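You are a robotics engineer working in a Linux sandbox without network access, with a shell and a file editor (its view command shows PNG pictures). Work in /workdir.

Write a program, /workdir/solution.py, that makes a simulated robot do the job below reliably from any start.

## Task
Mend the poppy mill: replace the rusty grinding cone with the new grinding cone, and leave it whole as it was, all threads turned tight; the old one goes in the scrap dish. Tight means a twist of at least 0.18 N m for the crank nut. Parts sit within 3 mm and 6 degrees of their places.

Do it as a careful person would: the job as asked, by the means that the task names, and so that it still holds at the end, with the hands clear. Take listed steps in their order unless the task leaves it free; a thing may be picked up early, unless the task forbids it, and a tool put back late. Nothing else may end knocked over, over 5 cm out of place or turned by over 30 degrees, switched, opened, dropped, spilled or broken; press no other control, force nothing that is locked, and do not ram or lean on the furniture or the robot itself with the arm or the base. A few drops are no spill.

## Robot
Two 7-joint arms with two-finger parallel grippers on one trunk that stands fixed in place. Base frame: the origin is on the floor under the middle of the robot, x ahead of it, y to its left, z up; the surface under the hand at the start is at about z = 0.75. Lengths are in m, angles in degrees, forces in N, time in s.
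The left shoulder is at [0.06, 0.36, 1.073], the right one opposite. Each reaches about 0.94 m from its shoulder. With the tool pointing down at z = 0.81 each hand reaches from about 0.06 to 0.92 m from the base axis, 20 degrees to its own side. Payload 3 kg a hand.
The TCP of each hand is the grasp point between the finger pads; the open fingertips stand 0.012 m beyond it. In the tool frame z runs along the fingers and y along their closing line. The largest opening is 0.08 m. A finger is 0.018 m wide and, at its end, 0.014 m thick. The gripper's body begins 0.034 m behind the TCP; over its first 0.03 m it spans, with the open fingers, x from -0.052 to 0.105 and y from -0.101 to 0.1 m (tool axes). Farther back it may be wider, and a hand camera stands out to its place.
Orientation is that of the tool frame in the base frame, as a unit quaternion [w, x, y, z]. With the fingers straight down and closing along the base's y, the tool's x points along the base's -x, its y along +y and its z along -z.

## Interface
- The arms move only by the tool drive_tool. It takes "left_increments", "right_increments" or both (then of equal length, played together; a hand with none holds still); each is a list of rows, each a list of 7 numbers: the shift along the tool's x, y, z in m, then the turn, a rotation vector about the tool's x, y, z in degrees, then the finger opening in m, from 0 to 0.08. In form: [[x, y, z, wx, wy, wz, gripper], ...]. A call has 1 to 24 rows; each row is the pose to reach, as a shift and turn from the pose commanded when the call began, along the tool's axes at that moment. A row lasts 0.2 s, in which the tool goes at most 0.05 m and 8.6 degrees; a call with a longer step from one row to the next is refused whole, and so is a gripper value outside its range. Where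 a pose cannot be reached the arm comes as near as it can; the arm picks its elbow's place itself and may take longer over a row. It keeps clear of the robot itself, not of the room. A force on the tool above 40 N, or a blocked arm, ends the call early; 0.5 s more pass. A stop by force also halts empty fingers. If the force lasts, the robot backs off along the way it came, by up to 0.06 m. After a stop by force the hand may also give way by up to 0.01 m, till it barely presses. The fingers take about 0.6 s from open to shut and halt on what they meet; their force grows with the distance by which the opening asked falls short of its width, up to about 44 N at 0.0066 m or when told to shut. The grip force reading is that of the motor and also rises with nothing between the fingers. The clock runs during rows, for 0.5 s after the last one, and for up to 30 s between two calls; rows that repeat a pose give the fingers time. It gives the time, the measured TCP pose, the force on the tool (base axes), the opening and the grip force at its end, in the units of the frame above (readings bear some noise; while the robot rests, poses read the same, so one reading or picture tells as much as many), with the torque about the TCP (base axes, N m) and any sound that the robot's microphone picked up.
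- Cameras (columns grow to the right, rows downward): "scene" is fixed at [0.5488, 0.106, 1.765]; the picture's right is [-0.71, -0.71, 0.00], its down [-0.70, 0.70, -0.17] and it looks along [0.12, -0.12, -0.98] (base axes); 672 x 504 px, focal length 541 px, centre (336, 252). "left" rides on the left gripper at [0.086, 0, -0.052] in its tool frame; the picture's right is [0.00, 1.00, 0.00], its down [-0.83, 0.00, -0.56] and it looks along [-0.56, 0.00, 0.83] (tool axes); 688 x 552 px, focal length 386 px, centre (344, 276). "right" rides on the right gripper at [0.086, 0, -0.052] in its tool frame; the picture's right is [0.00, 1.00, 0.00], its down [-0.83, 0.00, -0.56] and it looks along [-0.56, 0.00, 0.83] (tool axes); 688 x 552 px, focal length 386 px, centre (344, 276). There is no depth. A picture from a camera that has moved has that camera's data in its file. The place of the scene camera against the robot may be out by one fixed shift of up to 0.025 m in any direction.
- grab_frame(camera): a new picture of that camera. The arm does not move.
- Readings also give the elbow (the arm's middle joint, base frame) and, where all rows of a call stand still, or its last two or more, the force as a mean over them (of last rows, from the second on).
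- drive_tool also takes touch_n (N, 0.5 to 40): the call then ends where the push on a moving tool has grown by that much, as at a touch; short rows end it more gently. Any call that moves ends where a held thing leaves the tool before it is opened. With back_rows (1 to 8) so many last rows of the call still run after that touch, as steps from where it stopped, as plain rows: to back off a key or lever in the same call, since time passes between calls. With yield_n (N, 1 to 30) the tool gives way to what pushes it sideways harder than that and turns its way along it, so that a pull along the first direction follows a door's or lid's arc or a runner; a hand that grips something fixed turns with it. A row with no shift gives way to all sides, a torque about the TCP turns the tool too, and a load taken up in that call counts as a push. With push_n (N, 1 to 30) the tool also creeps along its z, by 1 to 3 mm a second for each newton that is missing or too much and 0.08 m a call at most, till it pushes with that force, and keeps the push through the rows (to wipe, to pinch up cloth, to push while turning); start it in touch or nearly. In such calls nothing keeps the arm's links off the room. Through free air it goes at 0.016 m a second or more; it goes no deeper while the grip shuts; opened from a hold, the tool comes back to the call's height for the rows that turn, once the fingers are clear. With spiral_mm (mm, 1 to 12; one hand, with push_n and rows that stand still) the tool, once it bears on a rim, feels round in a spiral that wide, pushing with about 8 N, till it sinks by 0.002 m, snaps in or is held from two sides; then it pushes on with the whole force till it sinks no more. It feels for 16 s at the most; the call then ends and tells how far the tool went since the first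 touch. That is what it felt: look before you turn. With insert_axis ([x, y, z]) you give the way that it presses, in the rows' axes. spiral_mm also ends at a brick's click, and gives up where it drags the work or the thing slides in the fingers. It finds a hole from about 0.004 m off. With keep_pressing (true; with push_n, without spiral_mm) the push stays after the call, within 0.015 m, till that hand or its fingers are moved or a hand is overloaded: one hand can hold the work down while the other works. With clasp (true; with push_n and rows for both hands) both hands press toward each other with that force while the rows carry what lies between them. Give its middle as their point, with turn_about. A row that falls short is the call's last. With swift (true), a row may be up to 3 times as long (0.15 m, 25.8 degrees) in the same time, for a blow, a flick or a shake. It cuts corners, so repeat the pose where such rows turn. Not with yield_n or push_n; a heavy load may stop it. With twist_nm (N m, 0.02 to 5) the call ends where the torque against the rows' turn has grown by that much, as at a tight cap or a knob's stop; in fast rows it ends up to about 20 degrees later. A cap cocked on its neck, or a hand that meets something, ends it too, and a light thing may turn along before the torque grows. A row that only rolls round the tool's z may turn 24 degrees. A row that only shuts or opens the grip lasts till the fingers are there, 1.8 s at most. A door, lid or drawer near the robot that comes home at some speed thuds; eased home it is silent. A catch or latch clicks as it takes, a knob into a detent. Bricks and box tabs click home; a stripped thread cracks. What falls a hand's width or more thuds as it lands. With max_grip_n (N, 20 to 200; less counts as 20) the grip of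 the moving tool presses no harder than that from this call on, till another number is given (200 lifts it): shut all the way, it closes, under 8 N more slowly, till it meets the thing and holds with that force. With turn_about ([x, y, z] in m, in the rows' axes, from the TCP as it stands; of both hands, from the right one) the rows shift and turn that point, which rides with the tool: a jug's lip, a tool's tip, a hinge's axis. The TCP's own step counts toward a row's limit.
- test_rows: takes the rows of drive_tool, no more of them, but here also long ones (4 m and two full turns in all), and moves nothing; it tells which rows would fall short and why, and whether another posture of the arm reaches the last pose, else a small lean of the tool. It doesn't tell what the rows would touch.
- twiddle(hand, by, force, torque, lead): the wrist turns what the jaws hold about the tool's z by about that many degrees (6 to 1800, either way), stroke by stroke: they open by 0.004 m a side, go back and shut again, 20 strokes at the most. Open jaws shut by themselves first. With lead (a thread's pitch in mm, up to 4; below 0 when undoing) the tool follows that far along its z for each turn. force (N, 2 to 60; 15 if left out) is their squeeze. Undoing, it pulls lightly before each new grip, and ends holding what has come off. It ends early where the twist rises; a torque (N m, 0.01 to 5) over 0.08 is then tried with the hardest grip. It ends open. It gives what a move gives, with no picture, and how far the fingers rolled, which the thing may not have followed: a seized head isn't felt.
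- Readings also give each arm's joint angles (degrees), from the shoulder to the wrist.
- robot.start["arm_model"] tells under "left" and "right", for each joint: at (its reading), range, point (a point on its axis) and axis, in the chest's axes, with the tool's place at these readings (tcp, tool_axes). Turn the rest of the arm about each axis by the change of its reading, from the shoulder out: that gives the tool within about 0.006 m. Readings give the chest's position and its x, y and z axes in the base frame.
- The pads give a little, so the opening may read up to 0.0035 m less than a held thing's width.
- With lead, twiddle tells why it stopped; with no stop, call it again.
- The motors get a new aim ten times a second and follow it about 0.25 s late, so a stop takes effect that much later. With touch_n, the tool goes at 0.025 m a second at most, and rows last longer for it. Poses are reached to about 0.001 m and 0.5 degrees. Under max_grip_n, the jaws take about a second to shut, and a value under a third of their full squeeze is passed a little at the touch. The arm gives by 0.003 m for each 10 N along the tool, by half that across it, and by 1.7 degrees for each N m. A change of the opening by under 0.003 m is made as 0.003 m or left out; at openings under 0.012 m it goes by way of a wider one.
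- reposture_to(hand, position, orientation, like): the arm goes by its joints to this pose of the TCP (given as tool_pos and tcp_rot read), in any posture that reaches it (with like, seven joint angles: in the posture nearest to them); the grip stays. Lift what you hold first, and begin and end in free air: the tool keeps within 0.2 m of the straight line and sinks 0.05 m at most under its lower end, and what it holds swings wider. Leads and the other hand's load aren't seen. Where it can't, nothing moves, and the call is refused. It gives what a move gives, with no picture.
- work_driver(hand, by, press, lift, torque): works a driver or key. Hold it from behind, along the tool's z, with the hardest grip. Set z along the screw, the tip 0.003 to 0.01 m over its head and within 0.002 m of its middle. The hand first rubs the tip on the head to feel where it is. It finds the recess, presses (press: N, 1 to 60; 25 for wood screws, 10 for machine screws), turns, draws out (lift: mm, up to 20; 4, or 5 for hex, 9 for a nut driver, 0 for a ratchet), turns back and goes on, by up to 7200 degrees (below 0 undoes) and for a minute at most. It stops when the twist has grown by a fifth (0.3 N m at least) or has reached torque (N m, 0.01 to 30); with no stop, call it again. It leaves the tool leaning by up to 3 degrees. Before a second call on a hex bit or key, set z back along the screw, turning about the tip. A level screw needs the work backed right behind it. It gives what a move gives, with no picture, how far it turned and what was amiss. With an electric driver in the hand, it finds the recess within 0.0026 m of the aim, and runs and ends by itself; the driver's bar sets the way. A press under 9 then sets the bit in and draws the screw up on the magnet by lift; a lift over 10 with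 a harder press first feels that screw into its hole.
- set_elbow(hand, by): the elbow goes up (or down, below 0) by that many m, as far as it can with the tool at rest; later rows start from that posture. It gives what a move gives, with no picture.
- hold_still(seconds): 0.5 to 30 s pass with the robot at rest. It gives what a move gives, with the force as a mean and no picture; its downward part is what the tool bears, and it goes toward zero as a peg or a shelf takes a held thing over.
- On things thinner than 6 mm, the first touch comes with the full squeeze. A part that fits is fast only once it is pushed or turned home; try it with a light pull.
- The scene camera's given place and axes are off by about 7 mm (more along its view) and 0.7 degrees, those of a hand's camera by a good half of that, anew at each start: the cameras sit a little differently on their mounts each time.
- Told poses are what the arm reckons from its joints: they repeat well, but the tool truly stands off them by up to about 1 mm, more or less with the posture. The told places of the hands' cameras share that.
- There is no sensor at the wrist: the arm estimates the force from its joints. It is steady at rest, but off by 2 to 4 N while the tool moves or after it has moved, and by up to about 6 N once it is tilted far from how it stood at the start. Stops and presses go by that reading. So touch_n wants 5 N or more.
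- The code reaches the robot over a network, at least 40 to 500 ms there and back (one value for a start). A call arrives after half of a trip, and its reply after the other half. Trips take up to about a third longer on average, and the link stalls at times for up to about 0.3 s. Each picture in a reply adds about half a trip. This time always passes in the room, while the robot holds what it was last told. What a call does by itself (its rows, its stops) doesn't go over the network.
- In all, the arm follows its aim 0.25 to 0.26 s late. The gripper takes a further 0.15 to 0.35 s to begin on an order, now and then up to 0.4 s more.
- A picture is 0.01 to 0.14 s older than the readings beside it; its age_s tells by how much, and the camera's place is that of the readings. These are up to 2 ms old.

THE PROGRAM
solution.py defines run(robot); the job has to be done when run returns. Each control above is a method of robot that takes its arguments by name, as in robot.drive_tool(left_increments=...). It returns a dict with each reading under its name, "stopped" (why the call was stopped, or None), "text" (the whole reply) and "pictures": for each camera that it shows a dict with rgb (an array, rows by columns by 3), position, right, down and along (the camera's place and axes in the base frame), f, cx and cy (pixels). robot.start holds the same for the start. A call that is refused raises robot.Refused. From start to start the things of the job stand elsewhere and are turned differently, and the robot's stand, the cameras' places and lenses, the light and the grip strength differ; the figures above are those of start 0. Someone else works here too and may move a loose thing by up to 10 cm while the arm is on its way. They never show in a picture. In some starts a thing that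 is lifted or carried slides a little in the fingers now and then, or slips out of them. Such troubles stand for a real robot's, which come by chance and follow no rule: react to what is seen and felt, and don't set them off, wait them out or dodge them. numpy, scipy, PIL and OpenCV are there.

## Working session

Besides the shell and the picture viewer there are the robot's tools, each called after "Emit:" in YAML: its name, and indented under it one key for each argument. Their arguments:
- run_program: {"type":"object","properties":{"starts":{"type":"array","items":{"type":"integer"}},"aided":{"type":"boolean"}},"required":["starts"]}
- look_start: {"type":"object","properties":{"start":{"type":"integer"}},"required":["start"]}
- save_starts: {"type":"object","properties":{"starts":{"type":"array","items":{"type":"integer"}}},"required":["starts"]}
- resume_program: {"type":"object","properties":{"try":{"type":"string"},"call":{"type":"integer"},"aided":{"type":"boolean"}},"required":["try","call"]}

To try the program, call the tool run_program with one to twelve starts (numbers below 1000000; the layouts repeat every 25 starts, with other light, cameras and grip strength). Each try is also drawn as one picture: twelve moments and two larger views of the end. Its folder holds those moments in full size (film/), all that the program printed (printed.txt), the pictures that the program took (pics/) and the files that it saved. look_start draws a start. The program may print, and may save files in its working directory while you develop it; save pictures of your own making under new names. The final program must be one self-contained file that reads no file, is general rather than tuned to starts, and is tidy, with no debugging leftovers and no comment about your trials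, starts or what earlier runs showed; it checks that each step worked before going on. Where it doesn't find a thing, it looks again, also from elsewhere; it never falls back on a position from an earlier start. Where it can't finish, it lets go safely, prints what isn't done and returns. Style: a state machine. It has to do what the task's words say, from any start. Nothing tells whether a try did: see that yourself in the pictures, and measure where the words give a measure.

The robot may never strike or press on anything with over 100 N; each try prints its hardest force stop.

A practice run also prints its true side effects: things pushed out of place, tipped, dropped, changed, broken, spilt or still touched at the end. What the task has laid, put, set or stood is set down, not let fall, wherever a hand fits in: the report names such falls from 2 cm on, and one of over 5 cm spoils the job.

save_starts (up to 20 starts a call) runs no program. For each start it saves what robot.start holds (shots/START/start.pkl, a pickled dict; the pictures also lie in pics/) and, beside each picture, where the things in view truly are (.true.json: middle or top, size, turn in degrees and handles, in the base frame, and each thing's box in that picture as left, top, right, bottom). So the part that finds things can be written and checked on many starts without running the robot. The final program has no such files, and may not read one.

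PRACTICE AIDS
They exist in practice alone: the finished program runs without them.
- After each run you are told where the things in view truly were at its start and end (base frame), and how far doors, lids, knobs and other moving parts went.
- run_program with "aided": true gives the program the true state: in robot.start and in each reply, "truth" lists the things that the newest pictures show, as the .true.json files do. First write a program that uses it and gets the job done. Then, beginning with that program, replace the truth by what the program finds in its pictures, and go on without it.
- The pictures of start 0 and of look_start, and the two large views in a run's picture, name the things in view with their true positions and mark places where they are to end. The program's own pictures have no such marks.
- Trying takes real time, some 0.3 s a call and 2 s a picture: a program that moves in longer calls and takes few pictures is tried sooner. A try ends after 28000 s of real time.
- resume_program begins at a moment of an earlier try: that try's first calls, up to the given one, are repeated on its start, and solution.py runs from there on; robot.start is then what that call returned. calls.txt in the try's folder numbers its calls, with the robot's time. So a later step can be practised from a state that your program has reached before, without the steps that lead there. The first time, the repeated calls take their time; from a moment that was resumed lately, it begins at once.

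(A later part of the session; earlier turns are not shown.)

```bash
cd /workdir; sed -n 270,600p dev/src/70_job.py; cat dev/hook.py; cat dev/build.sh dev/lg.sh
```

```text
        bench, crank = self.bench, self.bench.crank
        self.mishap("The crank has turned away from its place.")
        if self.tight:
            self.surround_nut()
            self.tight = False
            self.turn_nut(-120, 1.0)
            if not self.leave_nut():
                return self.choose
        plan = bench.leading(self.arms_by_choice())
        if plan is None:
            self.delivery = self.park
            return self.unscrew
        self.part, arm, tools = crank, self.use(plan[0]), plan[1]
        self.travel(tools[0].raised(0.03), NUT_OPENING, 0)
        if arm.feel(-UP * 0.03, 10) > 2 * MM:
            raise Blocked
        arm.grip(crank.handles[1].width + MM)
        arm.follow(tools[1:] + tools[-1:], touch_n=12)
        arm.grip(NUT_OPENING)
        arm.go(arm.within_reach(backed(arm.aim, HOVER)), settle=1)
        crank.pose = bench.home(crank)
        return self.choose

    # ---- states: taking a part

    def pick(self):
        bench, part = self.bench, self.part
        for looks in range(5):
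            plan = bench.plan_grasp(part, self.arms_by_choice(), self.clearance)
            if plan is None:
                return self.make_room
            arm, handle, tool, opening = plan
            hover = backed(tool, HOVER)
            if looks and arm is self.arm and alike(hover, arm.aim, 0.012, 18):
                break
            self.use(arm)
            self.travel(hover, opening)
            if not self.confirm(part, 0.015, trusting=part.searched):
                return self.choose
        arm.go(backed(tool, HOVER - 0.01), opening=opening)
        if arm.feel(tool.p - arm.aim.p, 10) > 2 * MM:
            part.spurned.append((arm, tool))
            raise Blocked
        arm.grip(0.0)
        if abs(arm.gap - handle.width) > 3.5 * MM:
            part.spurned.append((arm, tool))
            part.missed += [part.pose] * (arm.gap < 3 * MM)
            arm.grip(opening)
            raise Blocked
        self.toppled = part.pose.tilt > 6 and not bench.on_spindle(part)
        self.wanted, self.clearance = None if part is self.wanted else self.wanted, CLEARANCE
        self.scrapped &= part is not bench.rusty
        arm.take(part, handle)
        return self.lift

    def make_room(self):
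        """Takes away what keeps the hands from a part; failing that, dares a closer fit, and then looks again."""
        bench, part = self.bench, self.part
        near = [other for other in bench.parts if other is not part and span(other.pose.p, part.pose(part.middle)) < 0.16
                and not (bench.on_spindle(other) and (self.threaded or other.shape is CONE))]
        for other in sorted(near, key=lambda other: (not bench.on_spindle(other), -other.pose(other.middle)[2])):
            if gap_between(part.shape, part.pose, [(other.shape, other.pose)]) < 0.038 or bench.on_spindle(other):
                if bench.plan_grasp(other, self.arms):
                    self.mishap(f"The {other.name} is in the way.")
                    self.wanted, self.part, self.delivery = self.wanted or part, other, self.park
                    return self.pick
        if self.clearance > -3 * MM:
            self.clearance -= 2.5 * MM
            return self.pick
        for _ in range(3):
            self.mishap(f"No hand gets at the {part.name}.")
        self.clearance, part.spurned = CLEARANCE, []
        part.lose()
        return self.choose

    def lift(self):
        """Draws the held part off the spindle, or up from where it lay."""
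        arm, mill = self.arm, self.bench.mill
        held = arm.aim @ arm.hold
        rest = mill.p[2] + SPINDLE_TIP + 0.012 - held.p[2]
        if span(held.p, mill.p) > 5 * MM or rest < 5 * MM:
            arm.go(arm.within_reach(arm.aim.raised(0.02)), 0.01)
        elif arm.feel(UP * rest, 20) > 2 * MM:
            raise Blocked
        self.check_hold()
        return self.park if self.toppled and arm.part is self.bench.nut else self.delivery

    # ---- states: putting a part

    def approach(self, plan):
        """Carries the part to just over where plan() puts the tool, minding slides on the way."""
        for looks in range(4):
            tool = plan()
            if tool is None or looks and alike(tool.at_height(self.arm.aim.p[2]), self.arm.aim, 0.012, 18):
                break
            self.travel(tool.raised(0.025))
            view = self.check_hold()
            if self.delivery == self.scrap and not self.check_dish(view):
                return None
        return tool

    def lower(self, tool):
        """Sets the held part down with the tool at about that pose, and draws back."""
        arm, part = self.arm, self.arm.part
        arm.go(tool.raised(0.008), 0.012)
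        if arm.feel(-UP * 0.012, 6, 1.2 * MM) > 0.008:
            arm.feel(tool.raised(-0.004).p - arm.aim.p, 10, 1.2 * MM)
        pose = tool @ arm.hold
        part.pose = Pose(pose.p, about_z(pose.yaw)).at_height(self.bench.ground(pose.p))
        self.scrapped |= self.delivery == self.scrap
        arm.let_go(0.016)
        arm.go(backed(arm.aim, HOVER), 0.02, settle=1)
        if self.toppled or pose.tilt > 18:
            self.mishap(f"The {part.name} didn't stand upright, and needs a second look.")
            part.pose = pose
            part.lose()
        else:
            self.confirm(part, 0.012)
        return self.choose

    def park(self):
        self.delivery = self.park
        tool = self.approach(lambda: self.bench.parking(self.arm, self.worker, self.scene))
        if tool is None:
            raise Stuck(f"There is no room for the {self.part.name}.")
        return self.lower(tool)

    def check_dish(self, view):
        arm, bench = self.arm, self.bench
        others = [(MILL, bench.mill), (arm.part.shape, arm.pose @ arm.hold)]
        dish, quality = fit_dish(view, Pose(bench.dish.p), 0.02, others)
        bench.dish = dish if quality > SURE else None
        return bench.dish is not None

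    def scrap(self):
        tool = self.approach(lambda: self.bench.scrapping(self.arm))
        if tool is None:
            self.mishap("The rusty cone can't go into the scrap dish as things stand.")
            return self.park
        return self.lower(tool)

    def fit(self):
        """Lowers the held part over the spindle onto its seat."""
        arm, bench, part = self.arm, self.bench, self.arm.part
        seat = part.seat + THREAD_START * (part is bench.nut)
        for _ in range(3):
            for looks in range(4):
                tool = bench.fitting(arm)
                if tool is None:
                    return self.park
                if looks and alike(tool, arm.pose, 3 * MM, 3):
                    break
                self.travel(tool) if span(tool.p, arm.aim.p) > 0.02 else arm.go(tool, 0.01, settle=1)
                view = self.check_hold()
            mill, quality = follow_mill(view, bench.mill, [(part.shape, arm.pose @ arm.hold)] + bench.loose())
            if quality < SURE:
                self.mishap("The mill doesn't show where it was expected.")
                self.mill_in_doubt = True
                break
            tool = mill @ bench.mill.inverse() @ tool
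            if span(mill.p, bench.mill.p) > 1.5 * MM:
                bench.move_mill(mill)
            arm.place_exactly(tool)
            depth = (tool @ arm.hold).p[2] - mill.p[2] - seat
            if self.sink(tool.p[2] - min(depth, bench.sinking(arm, tool, depth + 1.5 * MM))):
                part.pose = bench.mill.raised(seat)
                arm.let_go(0.010)
                arm.go(arm.aim.raised(HOVER), 0.02, settle=1)
                if self.confirm(part) and part is not bench.nut and not bench.at_home(part):
                    self.mishap(f"The {part.name} doesn't sit right.")
                return self.choose
            self.mishap(f"The {part.name} met something on its way to its seat.")
            arm.go(arm.aim.at_height(tool.p[2]), 0.01)
        return self.park

    def sink(self, bottom):
        """Lowers the tool to that height, feeling round wherever its part bears; tells whether it got there."""
        arm, axis = self.arm, self.bench.mill.p
        twists = [0.8, -1.6, 2.4, -3.2] * (arm.part is self.bench.bridge)
        enough = bottom + (2 if arm.part is self.bench.nut else 4) * MM
        while True:
            arm.go(arm.aim.at_height(bottom - 0.5 * MM), 3 * MM, touch_n=6)
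            bearing = arm.pose.p[2]
            if bearing > enough:
                arm.spiral()
            if arm.pose.p[2] < enough:
                return True
            if arm.pose.p[2] > bearing - 1.5 * MM:
                if not twists or bearing > bottom + 0.012:
                    return False
                arm.go(Pose(axis + UP * 2 * MM, about_z(twists.pop(0))) @ arm.aim.shifted(-axis), settle=1)

    # ---- states: mishaps

    def after_slip(self):
        arm, part = self.arm, self.arm.part
        part.last_seen = arm.pose @ arm.hold
        arm.part = None
        arm.grip(arm.gap + 0.012)
        self.mishap(f"The {part.name} slipped out of the fingers.")
        return self.choose

    def back_off(self):
        arm, part = self.arm, self.part
        self.mishap("A move was stopped short.")
        if arm.part:
            return self.lift
        if arm.opening < 0.01:
            arm.grip(min(arm.gap + 0.012, 0.08))
        arm.go(arm.within_reach(backed(arm.aim, HOVER)), 0.01)
        if not self.bench.first_seen:
            return self.survey
        if part:
            part.lose()
        return self.choose

    def search(self):
        """Looks for a lost part from close by, at the likeliest places first."""
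        bench, part = self.bench, self.part
        changes = Changes(self.scene, self.overview())
        if follow_mill(changes.view, bench.mill, bench.loose())[1] < SURE:
            self.seek_mill()
        quality, pose = 0.0, None
        for tries, (place, radius) in enumerate(likely_places(bench, part, changes)):
            quality, pose = max((quality, pose), self.search_at(place, radius, changes), key=lambda fit: fit[0])
            if quality > max(SURE, CERTAIN - 0.05 * tries):
                part.pose, part.searched = part.as_before(pose, part.last_seen), True
                return self.choose
        raise Stuck(f"The {part.name} is nowhere to be seen.")

    def search_at(self, place, radius, changes):
        bench, part = self.bench, self.part
        on_mill = span(place, bench.mill.p) < 0.02
        place = vec(place[0], place[1], bench.ground(place) + 0.09 * on_mill)
        views = self.look_round(place)
        fits = []
        if on_mill:
            fits.append(recognise_on_spindle(bench, part, views))
        for askew in (False, True):
            if max([0] + [quality for quality, _ in fits]) < CERTAIN + 0.12 * on_mill:
                for quality, pose in spot(bench, part, views, place, radius, askew):
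                    quality -= 0.3 * max(0.0, 0.8 - changes.share(part.shape, pose, bench.first_seen))
                    fits.append((quality - 0.1 * sum(span(pose.p, other.p) < 0.01 for other in part.missed), pose))
        return max(fits, key=lambda fit: fit[0])

    def seek_mill(self):
        bench, before = self.bench, self.bench.mill
        self.mill_in_doubt = False
        bench.move_mill(hunt(self.overview(), MILL, [before.turned(yaw) for yaw in ticks(30, 3)], 0.12, 1, 1.5)[0][1])
        views = self.look_round(bench.mill.p + UP * 0.09)
        mill = refine(views, MILL, follow_mill(views[0], bench.mill, bench.loose())[0], spread(2, 0.3, 0, 2), bench.loose())
        bench.move_mill(mill if support(views, MILL, mill, bench.loose()) > CERTAIN else before)
        return self.choose

    def seek_dish(self):
        bench = self.bench
        dish, quality = find_dish(self.overview(), bench.mill.p[2])
        for side in (1, -1):
            if quality < SURE:
                place = bench.mill.p + vec(-0.05, 0.2 * side, 0)
                self.use(self.nearest_arm(place))
                dish, quality = find_dish(self.look_at(place, 0.26), bench.mill.p[2])
        if quality < SURE:
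            raise Stuck("The scrap dish is nowhere to be seen.")
        bench.dish = dish
        return self.choose

    # ---- states: the end

    def inspect(self):
        """Looks the mill and the dish over once more, and takes the hands away."""
        bench = self.bench
        self.use(self.worker)
        view = self.look_at(bench.mill.p + UP * 0.11, 0.11)
        if not all(self.confirm(part, view=view) and bench.at_home(part) for part in (bench.bridge, bench.crank, bench.nut)):
            self.mishap("The mill isn't whole yet.")
            return self.choose
        scene = self.overview()
        if not has_colour(bench.rusty, [scene], bench.rusty.pose, ()) and not bench.rusty.searched:
            self.mishap("The rusty cone doesn't show in the scrap dish.")
            bench.dish = None
            bench.rusty.lose()
            return self.choose
        return None

    def give_up(self, reason):
        """Sets down what is held, takes the hands away and tells what isn't done."""
        bench = self.bench
        self.mishaps.clear()
        for step in [self.park] * bool(self.arm.part) + [self.overview]:
            try:
                step()
            except Exception:
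                continue
        undone = [f"the {part.name} isn't in its place" for part in (bench.new, bench.bridge, bench.crank, bench.nut)
                  if not bench.at_home(part)]
        undone += ["the crank nut isn't tight"] * (not self.tight)
        undone += ["the rusty cone isn't in the scrap dish"] * (not self.scrapped)
        print(f"Stopped: {reason} Not done: {', '.join(undone) or 'the last check'}.")


def run(robot):
    Job(robot).run()


# ================================================================ DEV HOOK
import pickle as _pk, time as _tm, traceback as _tb
np.set_printoptions(precision=1, suppress=True, linewidth=250)
_LOG = open('log.txt', 'w'); _S = dict(n=0, clock=0.0, truth={}, fresh={}, looks=[], job=None)
_NAMES = {'crank nut': 'crank nut', 'crank': 'mill crank', 'bearing bridge': 'bearing bridge', 'rusty grinding cone': 'rusty grinding cone', 'new grinding cone': 'grinding cone'}
_CENTRE = {'crank nut': (0, 0, 8), 'crank': (41.4, 0, 21), 'bearing bridge': (0, 0, 4.5), 'rusty grinding cone': (0, 0, 22), 'new grinding cone': (0, 0, 22)}
def _log(*a): print(f"[{_S['n']} {_S['clock']:.0f}]", *a, file=_LOG, flush=True)
def _p(pose): return 'None' if pose is None else f"{pose.p*1e3} y{pose.yaw:.1f} t{pose.tilt:.1f}"
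def _err(part, pose):
    t = _S['fresh'].get(_NAMES[part.name])
    if t is None: return 'no truth'
    s = f"true {np.array(t['centre'])*1e3} y{t['yaw']} t{t['tilt']}"
    return s if pose is None else f"ERR {(pose(vec(*_CENTRE[part.name])*MM)-t['centre'])*1e3} " + s
def _short(t): return t.replace('the force on the tool changed by as much as was asked','TOUCH').replace('; the commanded pose is now the measured one','').replace('stopped in ','').replace(' (left hand)','').replace(' (right hand)','').split('; the commanded pose now')[0][:110]
class _Robot:
    def __init__(s, r): s._r = r; s.start = r.start; s.Refused = r.Refused; s._see(r.start)
    def _see(s, o):
        if o.get('truth') and o.get('pictures'):
            _S['fresh'] = {t['name']: t for t in o['truth']}; _S['truth'].update(_S['fresh'])
    def __getattr__(s, name):
        def call(**kw):
            try: o = getattr(s._r, name)(**kw)
            except s.Refused as e:
                _S['n'] += 1; _log('REFUSED', name, str(e)[:300]); raise
            _S['n'] += 1; _S['clock'] = o.get('clock', _S['clock']); s._see(o); _S['last'] = o
            if name == 'grab_frame':
                pic = {k: v for k, v in o['pictures'][kw['camera']].items() if k != 'rgb'}; job = _S['job']; b = job.bench
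                _S['looks'].append(dict(n=_S['n'], cam=kw['camera'], pic=pic, truth=o.get('truth'), gaps={a.side: a.gap for a in job.arms}, mounts={a.side: (a.mount.p, a.mount.R) for a in job.arms}, state=_S.get('state'),
                    part=job.part and job.part.name, poses={k: (v.p, v.R) for k, v in [('mill', b.mill), ('board', b.board), ('dish', b.dish), ('scene', job.scene_camera), ('hold', job.arm.hold)] + [(a.side, a.eye) for a in job.arms] + [(p.name, p.pose) for p in b.parts] if v}))
            if name == 'reposture_to': _log('   REPOSTURE', o[kw['hand'] + '_joint angles'], _short(o['stopped'] or ''))
            if name == 'twiddle':
                h = kw['hand']; _log(f"   TW {kw} -> {np.array(o[h+'_tool_pos'])*1e3} f{np.array(o[h+'_contact_force'])} gap{o[h+'_finger_gap']*1e3:.1f} gf{o[h+'_grasp_force']} q7 {o[h+'_joint angles'][-1]}", [l[:150] for l in o['text'].split('\n') if not l.startswith(('left_', 'right_', 'chest', 'clock', 'stops so')) and 'joints allow' not in l])
            if name == 'drive_tool':
                h = 'left' if 'left_increments' in kw else 'right'; rows = kw[h + '_increments']
                extra = [l[:130] for l in o['text'].split('\n') if not l.startswith(('left_', 'right_', 'chest', 'clock', 'stopped', 'stops so')) and 'joints allow' not in l]
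                _log(f"   {h[0]} {len(rows)}r {np.array(rows[-1][:3])*1e3} {np.array(rows[-1][3:6])} g{rows[-1][6]*1e3:.0f} { {k: v for k, v in kw.items() if 'incr' not in k} or ''} -> {np.array(o[h+'_tool_pos'])*1e3} f{np.array(o[h+'_contact_force'])} tz{o[h+'_wrist_torque'][2]} gap{o[h+'_finger_gap']*1e3:.1f} gf{o[h+'_grasp_force']} q {[round(q) for q in o[h+'_joint angles']]}", _short(o['stopped'] or ''), extra or '')
            return o
        return call
def _wrap_state(name):
    f = getattr(Job, name)
    def g(self, *a, **k):
        _S['state'] = name; _log('STATE', name, self.part and self.part.name, *[x * 1e3 if isinstance(x, np.ndarray) else _tb.format_exc() for x in a if isinstance(x, (np.ndarray, Exception))]); return f(self, *a, **k)
    setattr(Job, name, g)
for _n in 'survey measure take_stock unscrew screw straighten make_room pick lift park scrap fit after_slip back_off search search_at seek_mill seek_dish inspect give_up'.split():
    if hasattr(Job, _n): _wrap_state(_n)
def _spy(name, show):
    f = globals()[name]
    def g(*a, **k):
        t = _tm.process_time(); r = f(*a, **k); _log(' ', name, show(r, *a), f'({_tm.process_time()-t:.1f}s)'); return r
    globals()[name] = g
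def _col(part, v, pose): 
    c = v.colour(pose(part.core)); return None if c is None else (c + 4) / np.percentile(v.rgb[::4, ::4], 95) * 100
_spy('recognise', lambda r, b, part, views, *a: f"{part.name} q{r[0]:.2f} {_p(r[1])} {_err(part, r[1])} col{_col(part, views[-1], r[1])}")
_spy('recognise_on_spindle', lambda r, b, part, views: f"{part.name} q{r[0]:.2f} {_p(r[1])} {_err(part, r[1])} col{_col(part, views[-1], r[1])}")
_spy('measure_hold', lambda r, v, part, handle, hold: f"{part.name} q{r[0]:.2f} was {hold.p*1e3} now {r[1].p*1e3} t{(FLIP@r[1]).tilt:.1f} {_p(v.tool@r[1])} {_err(part, v.tool@r[1])}")
_spy('spot', lambda r, b, part, v, place, rad, askew: f"{part.name} askew={askew} " + ' | '.join(f"q{q:.2f} {_p(p)}" for q, p in sorted(r, key=lambda f: -f[0])[:2]) + ' ' + _err(part, max(r, key=lambda f: f[0])[1]))
_spy('measure_mill', lambda r, views, eye, mill: f"{_p(r[1])} was {_p(mill)} eye moved {(r[0].p-eye.p)*1e3} true {_S['truth'].get('poppy mill', {}).get('centre')}")
_spy('fit_mill', lambda r, *a: f"q{r[1]:.2f} {_p(r[0])}")
_spy('find_board', lambda r, *a: _p(r))
_spy('fit_dish', lambda r, *a: f"q{r[1]:.2f} {_p(r[0])} true {_S['fresh'].get('scrap dish', {}).get('centre')}")
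_spy('likely_places', lambda r, b, part, ch: ' '.join(f"{p[:2]*1e3}r{q*1e3:.0f}" for p, q in r[:6]) + f' last {part.last_seen.p*1e3} ' + _err(part, None))
_plan = Bench.plan_grasp
def _pl(self, part, arms, *a):
    r = _plan(self, part, arms, *a)
    _log('  plan', part.name, r and f"{r[0].side} h{part.handles.index(r[1])} lean{lean_of(r[2]):.0f} askew{angle_between(-r[2].axis, part.pose.axis):.0f} open+{(r[3]-r[1].width)*1e3:.0f} at {r[2].inverse()(part.pose(r[1].middle))*1e3}"); return r
Bench.plan_grasp = _pl
_lower = Job.lower
def _lo(self, tool): _log('  lower', f"lean{lean_of(tool):.0f}", _p(tool @ self.arm.hold)); return _lower(self, tool)
Job.lower = _lo
_mishap = Job.mishap
def _mis(self, what): _log('MISHAP', what); return _mishap(self, what)
Job.mishap = _mis
_spy('follow_mill', lambda r, v, m, o: f"q{r[1]:.2f} {_p(r[0])} was {_p(m)} true {_S['fresh'].get('poppy mill', {}).get('centre')}")
def run(robot):
    r = _Robot(robot)
    try:
        _S['job'] = job = Job(r); job.run()
        for p in job.bench.parts: _log('END', p.name, _p(p.pose))
    except Exception:
        _log(_tb.format_exc()); print('CRASH', _tb.format_exc()[-120:])
    finally:
        _pk.dump(_S['looks'], open('looks.pkl', 'wb')); print(f"calls {_S['n']} clock {_S['clock']:.0f}")
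#!/bin/bash
cd /workdir/dev
cat src/*.py > /workdir/solution.py
for f in "$@"; do cat $f >> /workdir/solution.py; done
python -m py_compile /workdir/solution.py && wc -l /workdir/solution.py
#!/bin/bash
# lg.sh RUN from to : condensed log
awk -v a=${2:-0} -v b=${3:-9999} '{n=$1; sub(/\[/,"",n); if (n+0>=a && n+0<=b) print}' /workdir/runs/$1/log.txt | grep -v '^\[[0-9]* [0-9]*\]    [lr] ' | sed -e "s/{'hand': '[a-z]*', //; s/'force': 25, //; s/, 'lead': [-0-9.]*}//; s/recognise_on_spindle/spindle/; s/ col\[.*//; s/ grinding cone/ cone/g; s/bearing bridge/bridge/g; s/  */ /g" | cut -c1-${4:-210}
```

```bash
cd /workdir; for s in 11 25 27 29 31 32 35 37 38 39 44 45; do echo "== $s: $(cat runs/026_start$s/printed.txt | tr '\n' '|' | cut -c1-700)"; done; cat dev/mock.py | head -80; cat dev/prod.py; cat dev/lk.py
```

```text
== 11: The rusty grinding cone slipped out of the fingers.|The crank slipped out of the fingers.|The crank didn't stand upright, and needs a second look.|The crank didn't stand upright, and needs a second look.|The mill is mended and the rusty cone lies in the scrap dish.|calls 275 clock 954|
== 25: The bearing bridge slipped out of the fingers.|The crank nut met something on its way to its seat.|The mill is mended and the rusty cone lies in the scrap dish.|calls 202 clock 738|
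== 27: No hand gets at the new grinding cone.|No hand gets at the new grinding cone.|No hand gets at the new grinding cone.|The crank slipped out of the fingers.|The bearing bridge is in the way.|No hand gets at the crank.|No hand gets at the crank.|No hand gets at the crank.|No hand gets at the crank.|No hand gets at the crank.|No hand gets at the crank.|A move was stopped short.|A move was stopped short.|A move was stopped short.|The crank didn't stand upright, and needs a second look.|The crank didn't stand upright, and needs a second look.|The rusty cone doesn't show in the scrap dish.|The mill is mended and the rusty cone lies in the scrap dish.|calls 815 clock 3310|
== 29: The mill is mended and the rusty cone lies in the scrap dish.|calls 167 clock 576|
== 31: The new grinding cone slipped out of the fingers.|The mill is mended and the rusty cone lies in the scrap dish.|calls 189 clock 646|
== 32: The crank nut hasn't come tight.|The mill is mended and the rusty cone lies in the scrap dish.|calls 171 clock 618|
== 35: The mill is mended and the rusty cone lies in the scrap dish.|calls 168 clock 639|
== 37: The bearing bridge slipped out of the fingers.|The crank nut is in the way.|The crank has turned away from its place.|The mill is mended and the rusty cone lies in the scrap dish.|calls 229 clock 777|
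== 38: The mill is mended and the rusty cone lies in the scrap dish.|calls 171 clock 663|
== 39: The crank has turned away from its place.|The mill is mended and the rusty cone lies in the scrap dish.|calls 207 clock 737|
== 44: The crank slipped out of the fingers.|The rusty grinding cone slipped out of the fingers.|The crank slipped out of the fingers.|The crank didn't stand upright, and needs a second look.|The crank didn't stand upright, and needs a second look.|The mill is mended and the rusty cone lies in the scrap dish.|calls 270 clock 865|
== 45: The crank has turned away from its place.|The mill is mended and the rusty cone lies in the scrap dish.|calls 186 clock 660|
import prod; from prod import *
class Refused(Exception): pass
class Mock:
    Refused=Refused
    def __init__(s,n):
        s.start=pickle.load(open(f'../shots/{n}/start.pkl','rb')); s.T=shot_truth(n); s.o=dict(s.start); s.clock=0; s.calls=0
        s.pose={h:tool_of(s.start,h) for h in('left','right')}; s.gap={'left':.08,'right':.08}; s.turns=0; s.job=None; s.pics=0; s.notes=[]; s.jump=[0,0,(-15,18,70,-170)[n%4]]
    def reply(s,stopped=None):
        for h,p in s.pose.items():
            q=Rotation.from_matrix(p.R).as_quat(); s.o[h+'_tcp_rot']=[q[3],*q[:3]]; s.o[h+'_tool_pos']=p.p; s.o[h+'_finger_gap']=s.gap[h]
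            arm=[a for a in s.job.arms if a.side==h][0]; s.o[h+'_joint angles']=[0]*6+[arm.wrist(p)]; s.o[h+'_wrist_torque']=[0,0,max(0,-s.turns*360*.02+.15)]
        s.o['stopped']=stopped; s.o['text']=''; s.calls+=1; return s.o
    def grab_frame(s,camera):
        s.pics+=1; s.clock+=.3; pic=dict(s.start['pictures'][camera])
        if camera!='scene':
            c=s.pose[camera]@tool_of(s.start,camera).inverse()@told_camera(pic); pic.update(position=c.p,right=c.R[:,0],down=c.R[:,1],along=c.R[:,2])
        return dict(pictures={camera:pic})
    def drive_tool(s,**kw):
        h='left' if 'left_increments' in kw else 'right'; rows=np.array(kw[h+'_increments']); arm=[a for a in s.job.arms if a.side==h][0]; b=s.job.bench
        assert len(rows)<=24,len(rows); prev=np.zeros(7); p0=s.pose[h]; stop=None
        for r in rows:
            a=np.linalg.norm(turn_of(turn(prev[3:6]).T@turn(r[3:6]))); roll=np.abs(r[[0,1,3,4]]).max()<1e-9
            assert np.linalg.norm(r[:3]-prev[:3])<=.05 and a<=(24 if roll else 8.6),(r,prev,a)
            s.pose[h]=p=p0.nudged(r); s.clock+=.2 if 'touch_n' not in kw else max(.2,np.linalg.norm(r[:3]-prev[:3])/.025)
            j=backed(p,HAND_LENGTH).p-arm.shoulder; al=j@p.axis; st=np.hypot(np.linalg.norm(j-al*p.axis)-WRIST_OFFSET,al)
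            if st>.7135 or not -209<arm.wrist(p)<119: s.notes.append(f'REACH {h} {p.p*1e3} {st:.4f} {arm.wrist(p):.0f}')
            part=s.job.part or b.nut; s.gap[h]=r[6] if r[6]>0 else (arm.handle if arm.part else part.handles[0]).width
            prev=r
        s.clock+=.8; return s.reply(stop)
    def twiddle(s,hand,by,force,torque,lead):
        d=max(min(by/360,2.5),-2.5); t=s.turns; s.turns=min(max(t-d,0),6.5); s.pose[hand]=s.pose[hand].raised((s.turns-t)*1.25e-3); s.clock+=60
        off=s.turns>=6.5 and by<0; s.gap[hand]=.0255 if off else .035; o=s.reply(); o[hand+'_grasp_force']=30 if off else 0
        o['text']='rose to the torque' if s.turns==0 else ''; return o
    def reposture_to(s,**k): return s.reply()
def go(n,verbose=False,shift=None):
    r=Mock(n); T=r.T; mill=Pose((*T['crank nut']['centre'][:2],.762),about_z(-90)) if 'crank nut' in T else Pose((*T['poppy mill']['centre'][:2],.762),about_z(-90))
    cone=Pose(vec(*T['grinding cone']['centre'])-UP*.022) if 'grinding cone' in T else Pose(mill.p+vec(-.1,-.15,0)); dish=mill.shifted(vec(-.055,.205,0))
    if shift is not None: cone=cone.shifted(shift[0]); dish=dish.shifted(shift[1])
    prod.calibrate_eye=lambda v:(Pose((.086,0,-.052)),1); prod.find_mill=prod.fit_mill=lambda *a:(mill,1); prod.measure_mill=lambda v,e,m:(e,mill); prod.calibrate_scene=lambda v,*a:v.camera
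    prod.find_board=lambda *a:mill.shifted(vec(.03,0,0)); prod.find_dish=prod.fit_dish=lambda *a:(dish,1); prod.hunt=lambda *a:[(1,cone)]; prod.judge=lambda *a:1
    prod.recognise=lambda b,p,v,g,*a:(1,g); prod.recognise_on_spindle=lambda b,p,v:(1,p.pose.turned(r.jump.pop()) if p is b.crank and job.threaded and r.jump else p.pose); prod.measure_hold=lambda v,p,hd,h:(1,h); prod.has_colour=lambda *a:True; prod.follow_mill=lambda v,m,o:(m,1); prod.refine=lambda v,s,p,*a:p; prod.sweep=lambda v,s,p,sh,*a:-np.linalg.norm(sh,axis=1)
    r.job=job=Job(r); log=[]
    for name in('pick','park','scrap','fit','unscrew','screw','lower','straighten'):
        def w(name=name,f=getattr(job,name)):
            def g(*a):
                t=time.time(); x=f(*a); log.append(f"{name}:{job.part.name[:7]}:{job.arm.side[0]}@{np.round(job.arm.aim.p*1e3).astype(int)}y{(job.arm.aim@FLIP).yaw:.0f}l{lean_of(job.arm.aim):.0f}({time.time()-t:.1f})"); return x
            return g
        if name!='scrap' and name!='park': setattr(job,name,w())
    import traceback; gu=job.give_up; job.give_up=lambda e:(traceback.print_exc(),gu(e))
    t=time.time(); job.run(); print(n,mill.p[:2],cone.p[:2],f'calls {r.calls} pics {r.pics} clock {r.clock:.0f} cpu {time.time()-t:.0f}',len(log),r.notes[:2])
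    if verbose: print(*log,sep='\n')
if __name__=='__main__':
    for n in map(int,sys.argv[1:]): go(n,len(sys.argv)<4)
import glob,pickle,json,time,sys,os
for _f in sorted(glob.glob('/workdir/dev/src/*.py')): exec(compile(open(_f).read(),_f,'exec'))
np.set_printoptions(precision=2,suppress=True,linewidth=200)
def tool_of(r,h):
    q=r[h+'_tcp_rot']; return Pose(r[h+'_tool_pos'],Rotation.from_quat([*q[1:],q[0]]).as_matrix())
def drawv(v,items,sc=2,crop=None,text=None):
    im=cv2.resize(np.clip(v.rgb*(0.75+0.25*v.free[...,None]),0,255).astype(np.uint8)[:,:,::-1].copy(),None,fx=sc,fy=sc,interpolation=cv2.INTER_CUBIC if sc>1 else cv2.INTER_AREA)
    for j,(sh,po) in enumerate(items):
        if po is None: continue
        for p in v.edges(sh,po)[1]: cv2.circle(im,(int(round((p[0]+.5)*sc-.5)),int(round((p[1]+.5)*sc-.5))),1,[(0,255,0),(255,0,255),(255,255,0),(0,0,255)][j%4],-1)
    if crop: im=im[int(crop[1]*sc):int(crop[3]*sc),int(crop[0]*sc):int(crop[2]*sc)].copy()
    if text: cv2.putText(im,text,(3,14),0,0.45,(0,255,0),1)
    return im
def sheet(ims,cols,out='/workdir/dev/m1.png'):
    h=max(i.shape[0] for i in ims); w=max(i.shape[1] for i in ims)
    ims=[cv2.copyMakeBorder(i,0,h-i.shape[0],0,w-i.shape[1],cv2.BORDER_CONSTANT) for i in ims]
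    while len(ims)%cols: ims.append(np.zeros_like(ims[0]))
    cv2.imwrite(out,np.vstack([np.hstack(ims[i:i+cols]) for i in range(0,len(ims),cols)]))
def shot_truth(s):
    T={}
    for f in glob.glob(f'/workdir/shots/{s}/**/*.true.json',recursive=True):
        d=json.load(open(f)); d=d if isinstance(d,list) else d.get('things',d)
        for t in d: T[t['name']]=t
    return T
from prod import *
def looks(run):
    L=pickle.load(open(f'/workdir/runs/{run}/looks.pkl','rb'))
    F=sorted([f for f in glob.glob(f'/workdir/runs/{run}/pics/*.png') if not os.path.basename(f).startswith('000')],key=lambda f:int(os.path.basename(f).split('_')[0]))
    F=F[len(F)-len(L):] if len(F)>len(L) else F
    for l,f in zip(L,F): l['file']=f
    return {l['n']:l for l in L}
def view_of(l,eye=None):
    pic=dict(l['pic']); pic['rgb']=cv2.imread(l['file'])[:,:,::-1]
    P={k:Pose(*v) for k,v in l['poses'].items()}
    if l['cam']=='scene': return View(pic,P.get('scene') or told_camera(pic)),P
    mount=Pose(*l['mounts'][l['cam']]); tool=told_camera(pic)@mount.inverse()
    return View(pic,tool@(eye or P.get(l['cam']) or mount),tool,l['gaps'][l['cam']]).masked(),P
def truth_of(l): return {t['name']:t for t in l['truth'] or []}
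def bench_of(P):
    b=Bench(); b.mill,b.board,b.dish=P.get('mill'),P.get('board'),P.get('dish')
    for p in b.parts: p.pose=P.get(p.name)
    return b
```

```bash
cd /workdir; dev/lg.sh 026_start27 200 9999 200 | grep -v "STATE search_at\|spot\|likely" | cut -c1-190 | tail -90
```

```text
[605 2475] measure_hold crank q0.39 was [-28.3 -75.8 -17. ] now [-29.3 -75.6 -16.8] t84.0 [670.7 220.6 813.4] y-140.1 t88.7 ERR [ 1.5 -1.1 -0.2] true [639. 190. 798.] y-163.0 t90 (0.4s)
[605 2475] STATE park crank
[609 2481] measure_hold crank q0.39 was [-28.3 -75.8 -17. ] now [-25.9 -75.8 -20.5] t88.1 [ 546. -109.1 799.9] y-140.6 t39.0 ERR [0.8 0.3 4.2] true [ 516. -145. 802.] y-144.0 t36 (0.4s)
[609 2481] lower lean49 [ 545.7 -109.9 771.3] y-140.7 t35.0
[615 2492] MISHAP The crank didn't stand upright, and needs a second look.
[615 2492] STATE search crank
[618 2498] follow_mill q0.07 [765.2 20.6 761.6] y-90.1 t0.0 was [765.1 20.3 761.6] y-90.1 t0.0 true None (0.1s)
[618 2498] STATE seek_mill crank
[628 2520] follow_mill q0.24 [829.8 -27.9 761.6] y-96.1 t0.0 was [829.8 -27.9 761.6] y-96.1 t0.0 true [0.765, 0.02, 0.832] (0.1s)
[645 2627] REPOSTURE [-15.6, -35.3, -0.6, 150.9, -0.2, 64.4, -16.2] 
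[659 2686] STATE pick bridge
[659 2686] plan bridge left h0 lean0 askew0 open+20 at [-0. 0. 8.5]
[663 2726] recognise bridge q0.99 [535.1 101.8 749.8] y-135.1 t0.0 ERR [0.1 0.8 0.3] true [535. 101. 754.] y-135.0 t0
[663 2726] plan bridge left h0 lean0 askew0 open+20 at [-0. -0. 8.6]
[666 2732] STATE lift bridge
[668 2734] measure_hold bridge q0.91 was [ 0.5 -0.6 13.3] now [ 0.2 0. 13.1] t0.2 [534.9 101.6 769.6] y-135.2 t0.1 ERR [-0.1 0.6 0.1] true [535. 101. 774.] y-135.0 t0 (0.2s)
[668 2734] STATE fit bridge
[672 2741] measure_hold bridge q0.93 was [ 0.2 0. 13.1] now [ 0.2 0. 13. ] t0.2 [764.5 21. 909.7] y-90.4 t0.3 ERR [-0.5 -0.1 0.2] true [765. 21. 914.] y-90.0 t0 (0.2s)
[672 2741] follow_mill q0.91 [764.9 20.5 761.7] y-90.1 t0.0 was [765.1 20.3 761.6] y-90.1 t0.0 true [0.765, 0.02, 0.832] (0.1s)
[677 2750] spindle bridge q0.96 [765.4 20.5 866.5] y-90.3 t0.1 ERR [-0.6 0.6 0. ] true [766. 20. 871.] y-90.0 t0
[677 2750] STATE pick crank
[677 2750] plan crank left h1 lean15 askew76 open+20 at [0.2 0. 3.7]
[681 2759] recognise crank q0.94 [ 559.8 -123.6 760.4] y-147.2 t89.3 ERR [0.8 0.1 0.1] true [ 536. -164. 761.] y-147.0 t90
[681 2759] plan crank left h1 lean15 askew74 open+20 at [0.1 0. 3.4]
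[684 2765] STATE lift crank
[686 2766] measure_hold crank q0.91 was [-24.4 -81.7 10.8] now [-24.4 -81.8 10.4] t74.2 [ 559.6 -123.1 780.4] y-146.6 t88.9 ERR [ 0.8 0.5 -1. ] true [ 536. -164. 782.] y-147.0 t90 (0.4s)
[686 2766] STATE fit crank
[686 2766] STATE park crank
[691 2777] measure_hold crank q0.96 was [-24.4 -81.8 10.4] now [-24.7 -82.1 10.3] t74.7 [434.2 135.3 778.8] y-0.3 t25.7 ERR [-0.3 0.2 0.7] true [476. 144. 797.] y0.0 t26 (0.4s)
[691 2777] lower lean50 [434.1 135.3 753.8] y-0.1 t25.0
[695 2785] MISHAP The crank didn't stand upright, and needs a second look.
[695 2785] STATE search crank
[698 2794] REPOSTURE [-17.5, -35.4, 1.1, 151.0, 0.6, 64.3, -16.8] 
[699 2794] follow_mill q0.07 [764.9 20.4 761.6] y-90.1 t0.0 was [765.1 20.3 761.6] y-90.1 t0.0 true None (0.1s)
[699 2794] STATE seek_mill crank
[709 2816] follow_mill q0.09 [848.6 45.1 761.6] y-111.1 t0.0 was [855.6 52.2 761.6] y-111.1 t0.0 true [0.765, 0.02, 0.832] (0.1s)
[722 2875] STATE pick crank
[722 2875] plan crank left h0 lean1 askew0 open+20 at [ 0. -0. 7.]
[725 2911] recognise crank q0.96 [434. 134.3 749.9] y-0.8 t0.4 ERR [ 0.5 -0.2 -0.4] true [475. 134. 771.] y-1.0 t0
[725 2911] plan crank left h0 lean0 askew0 open+20 at [0. 0. 7.]
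[728 2917] STATE lift crank
[730 2919] measure_hold crank q0.88 was [ 0.5 0.2 13.4] now [ 1.1 0.1 13.2] t0.3 [433.3 134.2 770.4] y-0.5 t0.4 ERR [-0.2 0.8 0.1] true [475. 133. 791.] y0.0 t0 (0.4s)
[730 2919] STATE fit crank
[734 2926] measure_hold crank q0.83 was [ 1.1 0.1 13.2] now [ 1.2 -0. 13.2] t0.3 [765.4 20.2 909.7] y-90.2 t0.1 ERR [ 0.3 0.9 -0.3] true [765. -22. 931.] y-90.0 t0 (0.3s)
[734 2926] follow_mill q0.96 [765. 20.3 761.7] y-90.1 t0.0 was [765.1 20.3 761.6] y-90.1 t0.0 true [0.765, 0.02, 0.832] (0.1s)
[740 2938] spindle crank q0.92 [764.9 20.3 875.6] y-90.2 t0.4 ERR [-0.5 0.9 -0.4] true [765. -22. 897.] y-90.0 t0
[740 2938] STATE pick crank nut
[740 2938] plan crank nut left h0 lean0 askew0 open+20 at [ 0. -0. 3.]
[743 2943] recognise crank nut q0.92 [576.4 38.9 749.5] y162.7 t0.0 ERR [-0.6 -0.1 -0.5] true [577. 39. 758.] y81.0 t0
[743 2943] plan crank nut left h0 lean0 askew0 open+20 at [0. 0. 3.]
[746 2950] STATE lift crank nut
[748 2951] measure_hold crank nut q0.83 was [ 0.8 -0.1 14. ] now [ 0.9 0.1 13.7] t0.0 [576.9 39.5 769.2] y162.7 t0.1 ERR [-0.1 0.5 -0.8] true [577. 39. 778.] y81.0 t0 (0.2s)
[748 2951] STATE fit crank nut
[752 2957] measure_hold crank nut q0.76 was [ 0.9 0.1 13.7] now [ 2.1 0. 15.1] t0.4 [765.3 21.3 907.8] y169.9 t0.1 ERR [-0.7 1.3 -0.2] true [766. 20. 916.] y89.0 t1 (0.2s)
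[752 2957] follow_mill q0.95 [765. 20.4 761.6] y-90.1 t0.0 was [765.1 20.3 761.6] y-90.1 t0.0 true [0.765, 0.02, 0.832] (0.1s)
[758 2968] spindle crank nut q0.87 [765. 20.4 897.8] y-90.1 t0.4 ERR [-0.1 0.4 -0.2] true [765. 20. 906.] y89.0 t0
[758 2968] STATE screw crank nut
[761 3039] TW 'by': 1800, 'torque': 0.28 -> [764.5 20.6 907.4] f[-2.2 1.3 -0.1] gap39.8 gf0.0 q7 -192.3 ['fingers rolled: 1060.0', 'strokes: 7']
[762 3103] TW 'by': 1634, 'torque': 0.28 -> [764.6 20.3 904.1] f[-1.3 -1.1 -0.7] gap39.8 gf0.1 q7 -193.4 ['fingers rolled: 900.0', 'strokes: 6']
[763 3141] TW 'by': 683, 'torque': 0.28 -> [764.6 20.1 903.5] f[-2. -0.6 -0.8] gap39.8 gf0.1 q7 -108.3 ['fingers rolled: 325.0', 'strokes: 4', 'stopped: the twist at the wrist rose to the to
[766 3144] spindle crank nut q0.96 [764.9 20.6 889.5] y-90.1 t0.2 ERR [-0.1 0.6 -0.5] true [765. 20. 898.] y-29.0 t0
[766 3144] spindle crank q0.87 [764.8 20.2 875.1] y-88.5 t0.4 ERR [-0. -0.1 -0.7] true [766. -21. 897.] y-89.0 t0
[766 3144] STATE inspect crank nut
[768 3149] spindle bridge q0.97 [765.6 20.3 867.1] y-90.0 t0.1 ERR [-0.4 0.3 0.6] true [766. 20. 871.] y-90.0 t0
[768 3149] spindle crank q0.89 [765.4 20.6 876.2] y-88.6 t0.8 ERR [0.1 0.1 0.1] true [766. -21. 897.] y-89.0 t0
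[768 3149] spindle crank nut q0.95 [765.2 20.3 889.6] y-90.1 t0.1 ERR [ 0.2 0.3 -0.4] true [765. 20. 898.] y-29.0 t0
[770 3154] MISHAP The rusty cone doesn't show in the scrap dish.
[770 3154] STATE search rusty cone
[771 3154] follow_mill q0.01 [765.1 20.3 761.6] y-90.1 t0.0 was [765.1 20.3 761.6] y-90.1 t0.0 true None (0.1s)
[771 3154] STATE seek_mill rusty cone
[781 3176] follow_mill q0.01 [763.6 134.5 761.6] y-120.1 t0.0 was [763.8 134.3 761.6] y-120.1 t0.0 true [0.765, 0.02, 0.832] (0.1s)
[806 3278] STATE seek_dish rusty cone
[809 3297] fit_dish q0.01 [ 811. -283.9 761.7] y-27.0 t0.0 true None (0.1s)
[809 3297] fit_dish q0.02 [1017.8 -262.6 761.6] y39.0 t0.0 true None (0.0s)
[809 3297] fit_dish q0.02 [1016.6 -263.6 761.7] y39.0 t0.0 true None (0.0s)
[809 3297] fit_dish q0.02 [1020.7 -265.2 761.6] y39.0 t0.0 true None (0.0s)
[809 3297] fit_dish q0.02 [1019.5 -266.3 761.7] y39.0 t0.0 true None (0.0s)
[809 3297] fit_dish q0.02 [1018.3 -267.3 761.7] y39.0 t0.0 true None (0.0s)
[809 3297] fit_dish q0.01 [1017.5 -262.1 761.7] y39.0 t0.0 true None (0.0s)
[809 3297] fit_dish q0.02 [1016.4 -263.1 761.7] y39.0 t0.0 true None (0.0s)
[811 3301] fit_dish q1.00 [712.1 225.2 762.1] y0.9 t0.0 true [0.711, 0.225, 0.771] (0.1s)
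[811 3301] STATE inspect rusty cone
[813 3304] spindle bridge q0.97 [765.4 20.2 866.6] y-90.1 t0.3 ERR [-0.6 0.3 0.1] true [766. 20. 871.] y-90.0 t0
[813 3304] spindle crank q0.89 [765.3 20.4 876.9] y-89.0 t0.8 ERR [-0. -0.2 0.3] true [766. -21. 897.] y-89.0 t0
[813 3304] spindle crank nut q0.92 [765.1 20.2 889.3] y-90.1 t0.4 ERR [ 0. 0.2 -0.7] true [765. 20. 898.] y-29.0 t0
[815 3310] END crank nut [765.1 20.2 889.3] y-90.1 t0.4
[815 3310] END crank [765.3 20.4 876.9] y-89.0 t0.8
[815 3310] END bridge [765.4 20.2 866.6] y-90.1 t0.3
[815 3310] END rusty cone [711.5 226. 764.5] y154.3 t5.9
[815 3310] END new cone [765.4 20.4 823.1] y-90.1 t0.9
```

```bash
cd /workdir; echo 32; dev/lg.sh 026_start32 0 9999 260 | grep -n -A14 "STATE screw" | head -40; echo 25;  dev/lg.sh 026_start25 0 9999 220 | grep -B10 -A16 "met something"
```

```text
32
91:[153 424] STATE screw crank nut
92-[156 495] TW 'by': 1800, 'torque': 0.28 -> [765. 18. 907.8] f[-1.2 0.9 0.5] gap40.6 gf0.0 q7 -192.2 ['fingers rolled: 1060.0', 'strokes: 7']
93-[157 559] TW 'by': 1161, 'torque': 0.28 -> [765.2 18.5 904.8] f[-0.5 0. -0.6] gap39.8 gf0.1 q7 -192.8 ['fingers rolled: 900.0', 'strokes: 6']
94-[158 588] TW 'by': 297, 'torque': 0.28 -> [766.6 18.2 903. ] f[ 0. -0.1 -0.7] gap39.8 gf0.0 q7 -133.1 ['fingers rolled: 297.0', 'strokes: 3']
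95-[161 590] spindle crank nut q0.69 [765.2 18.5 892. ] y-90.1 t0.8 ERR [ 0.3 -1.5 2. ] true [765. 20. 898.] y-99.0 t0
96-[161 590] spindle crank q0.91 [765. 18.3 877.7] y-89.7 t0.5 ERR [-0.6 -1.1 1.5] true [766. -22. 897.] y-89.0 t0
97-[161 590] MISHAP The crank nut hasn't come tight.
98:[161 590] STATE screw crank nut
99-[164 607] TW 'by': 646, 'torque': 0.28 -> [764.9 18. 906.8] f[0. 0.2 0.2] gap39.8 gf0.2 q7 -147.1 ['fingers rolled: 2.0', 'strokes: 2', 'stopped: the twist at the wrist rose to the torque asked for']
100-[167 609] spindle crank nut q0.70 [765.1 18.4 891.6] y-90.1 t0.8 ERR [ 0.2 -1.5 1.6] true [765. 20. 898.] y-114.0 t0
101-[167 609] spindle crank q0.94 [764.7 18.5 877.6] y-88.2 t0.6 ERR [ 0. -0.7 2. ] true [766. -22. 897.] y-89.0 t0
102-[167 609] STATE inspect crank nut
103-[169 614] spindle bridge q0.98 [765.5 18.6 868.6] y-90.1 t0.5 ERR [ 0.5 -1.4 2.1] true [765. 20. 871.] y-90.0 t0
104-[169 614] spindle crank q0.88 [765.1 18.7 878.2] y-89.7 t0.7 ERR [-0.5 -0.8 1.9] true [766. -22. 897.] y-89.0 t0
105-[169 614] spindle crank nut q0.94 [765.1 18.8 891. ] y-90.1 t0.2 ERR [ 0.1 -1.2 1. ] true [765. 20. 898.] y-114.0 t0
106-[171 618] END crank nut [765.1 18.8 891. ] y-90.1 t0.2
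107-[171 618] END crank [765.1 18.7 878.2] y-89.7 t0.7
108-[171 618] END bridge [765.5 18.6 868.6] y-90.1 t0.5
109-[171 618] END rusty cone [710.2 226.2 767.6] y-90.4 t0.2
110-[171 618] END new cone [764.8 18.5 824.3] y-90.1 t0.8
25
[165 518] spindle crank q0.92 [765.9 19.3 876.5] y-90.2 t0.4 ERR [ 0.6 -1.1 0.5] true [765. -21. 897.] y-90.0 t0
[165 518] STATE pick crank nut
[165 518] plan crank nut left h0 lean0 askew0 open+20 at [ 0. -0. 3.]
[168 525] recognise crank nut q0.94 [576.1 38.7 750.5] y152.9 t0.2 ERR [ 0.1 -0.4 0.5] true [576. 39. 758.] y-9.0 t0
[168 525] plan crank nut left h0 lean0 askew0 open+20 at [-0. 0. 3.]
[171 530] STATE lift crank nut
[173 532] measure_hold crank nut q0.88 was [-0.1 -0.2 14.5] now [ 0.2 0.1 14.1] t0.2 [575.9 39.1 770.8] y152.9 t0.3 ERR [-0.1 0. 0.8] true [576. 39. 778.] y-8.0 t0 (0.1s)
[173 532] STATE fit crank nut
[177 537] measure_hold crank nut q0.89 was [ 0.2 0.1 14.1] now [ 0.5 0.1 13.9] t0.3 [765.7 20. 911.8] y159.8 t0.4 ERR [-0.3 -0.1 0.8] true [766. 20. 919.] y-2.0 t0 (0.1s)
[177 537] follow_mill q0.95 [765.4 19.3 762.8] y-90.2 t0.0 was [765.6 19.3 762.9] y-90.1 t0.0 true [0.765, 0.02, 0.832] (0.1s)
[180 544] MISHAP The crank nut met something on its way to its seat.
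[183 546] measure_hold crank nut q0.89 was [ 0.5 0.1 13.9] now [ 0.9 0.1 16.6] t0.3 [765.1 20. 908. ] y159.8 t0.4 ERR [ 0.1 -0.1 1. ] true [765. 20. 915.] y-1.0 t0 (0.1s)
[185 548] measure_hold crank nut q0.88 was [ 0.9 0.1 16.6] now [ 0.9 0.1 16.5] t0.3 [765.2 20.1 911.3] y159.8 t0.4 ERR [0.2 0. 1.3] true [765. 20. 918.] y-1.0 t0 (0.1s)
[185 548] follow_mill q0.94 [765.5 19.5 762.9] y-90.2 t0.0 was [765.6 19.3 762.9] y-90.1 t0.0 true [0.765, 0.02, 0.832] (0.1s)
[190 556] spindle crank nut q0.86 [765.5 19.5 898.3] y-90.1 t0.2 ERR [ 0.5 -0.5 0.3] true [765. 20. 906.] y-1.0 t0
[190 556] STATE screw crank nut
[193 626] TW 'by': 1800, 'torque': 0.28 -> [765.2 19.5 908.2] f[ 0.5 -0.6 0.1] gap40.6 gf0.1 q7 -192.6 ['fingers rolled: 1060.0', 'strokes: 7']
[194 689] TW 'by': 1493, 'torque': 0.28 -> [766.1 19.4 905.3] f[ 1. -1.4 -0.6] gap40.6 gf0.1 q7 -194.3 ['fingers rolled: 900.0', 'strokes: 6']
[195 726] TW 'by': 658, 'torque': 0.28 -> [765. 19.4 903.7] f[ 1.2 -0.2 -0.6] gap39.6 gf0.0 q7 -110.5 ['fingers rolled: 326.0', 'strokes: 4', 'stopped: the twist at the wrist rose to the torque asked for']
[198 729] spindle crank nut q0.68 [765.3 19.6 890.9] y-90.1 t0.4 ERR [ 0.3 -0.4 0.9] true [765. 20. 898.] y-120.0 t0
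[198 729] spindle crank q0.89 [765.3 19.5 876.5] y-90.2 t0.4 ERR [ 0.3 -0.8 0.5] true [765. -21. 897.] y-90.0 t0
[198 729] STATE inspect crank nut
[200 734] spindle bridge q0.98 [766.1 18.9 868. ] y-90.0 t0.3 ERR [ 0.1 -1.2 1.5] true [766. 20. 871.] y-90.0 t0
[200 734] spindle crank q0.83 [765.7 19.5 877.1] y-90.0 t0.2 ERR [ 0.7 -1. 0.9] true [765. -21. 897.] y-90.0 t0
[200 734] spindle crank nut q0.90 [765.5 19.1 890.7] y-90.1 t0.1 ERR [ 0.6 -0.9 0.7] true [765. 20. 898.] y-120.0 t0
[202 738] END crank nut [765.5 19.1 890.7] y-90.1 t0.1
[202 738] END crank [765.7 19.5 877.1] y-90.0 t0.2
```

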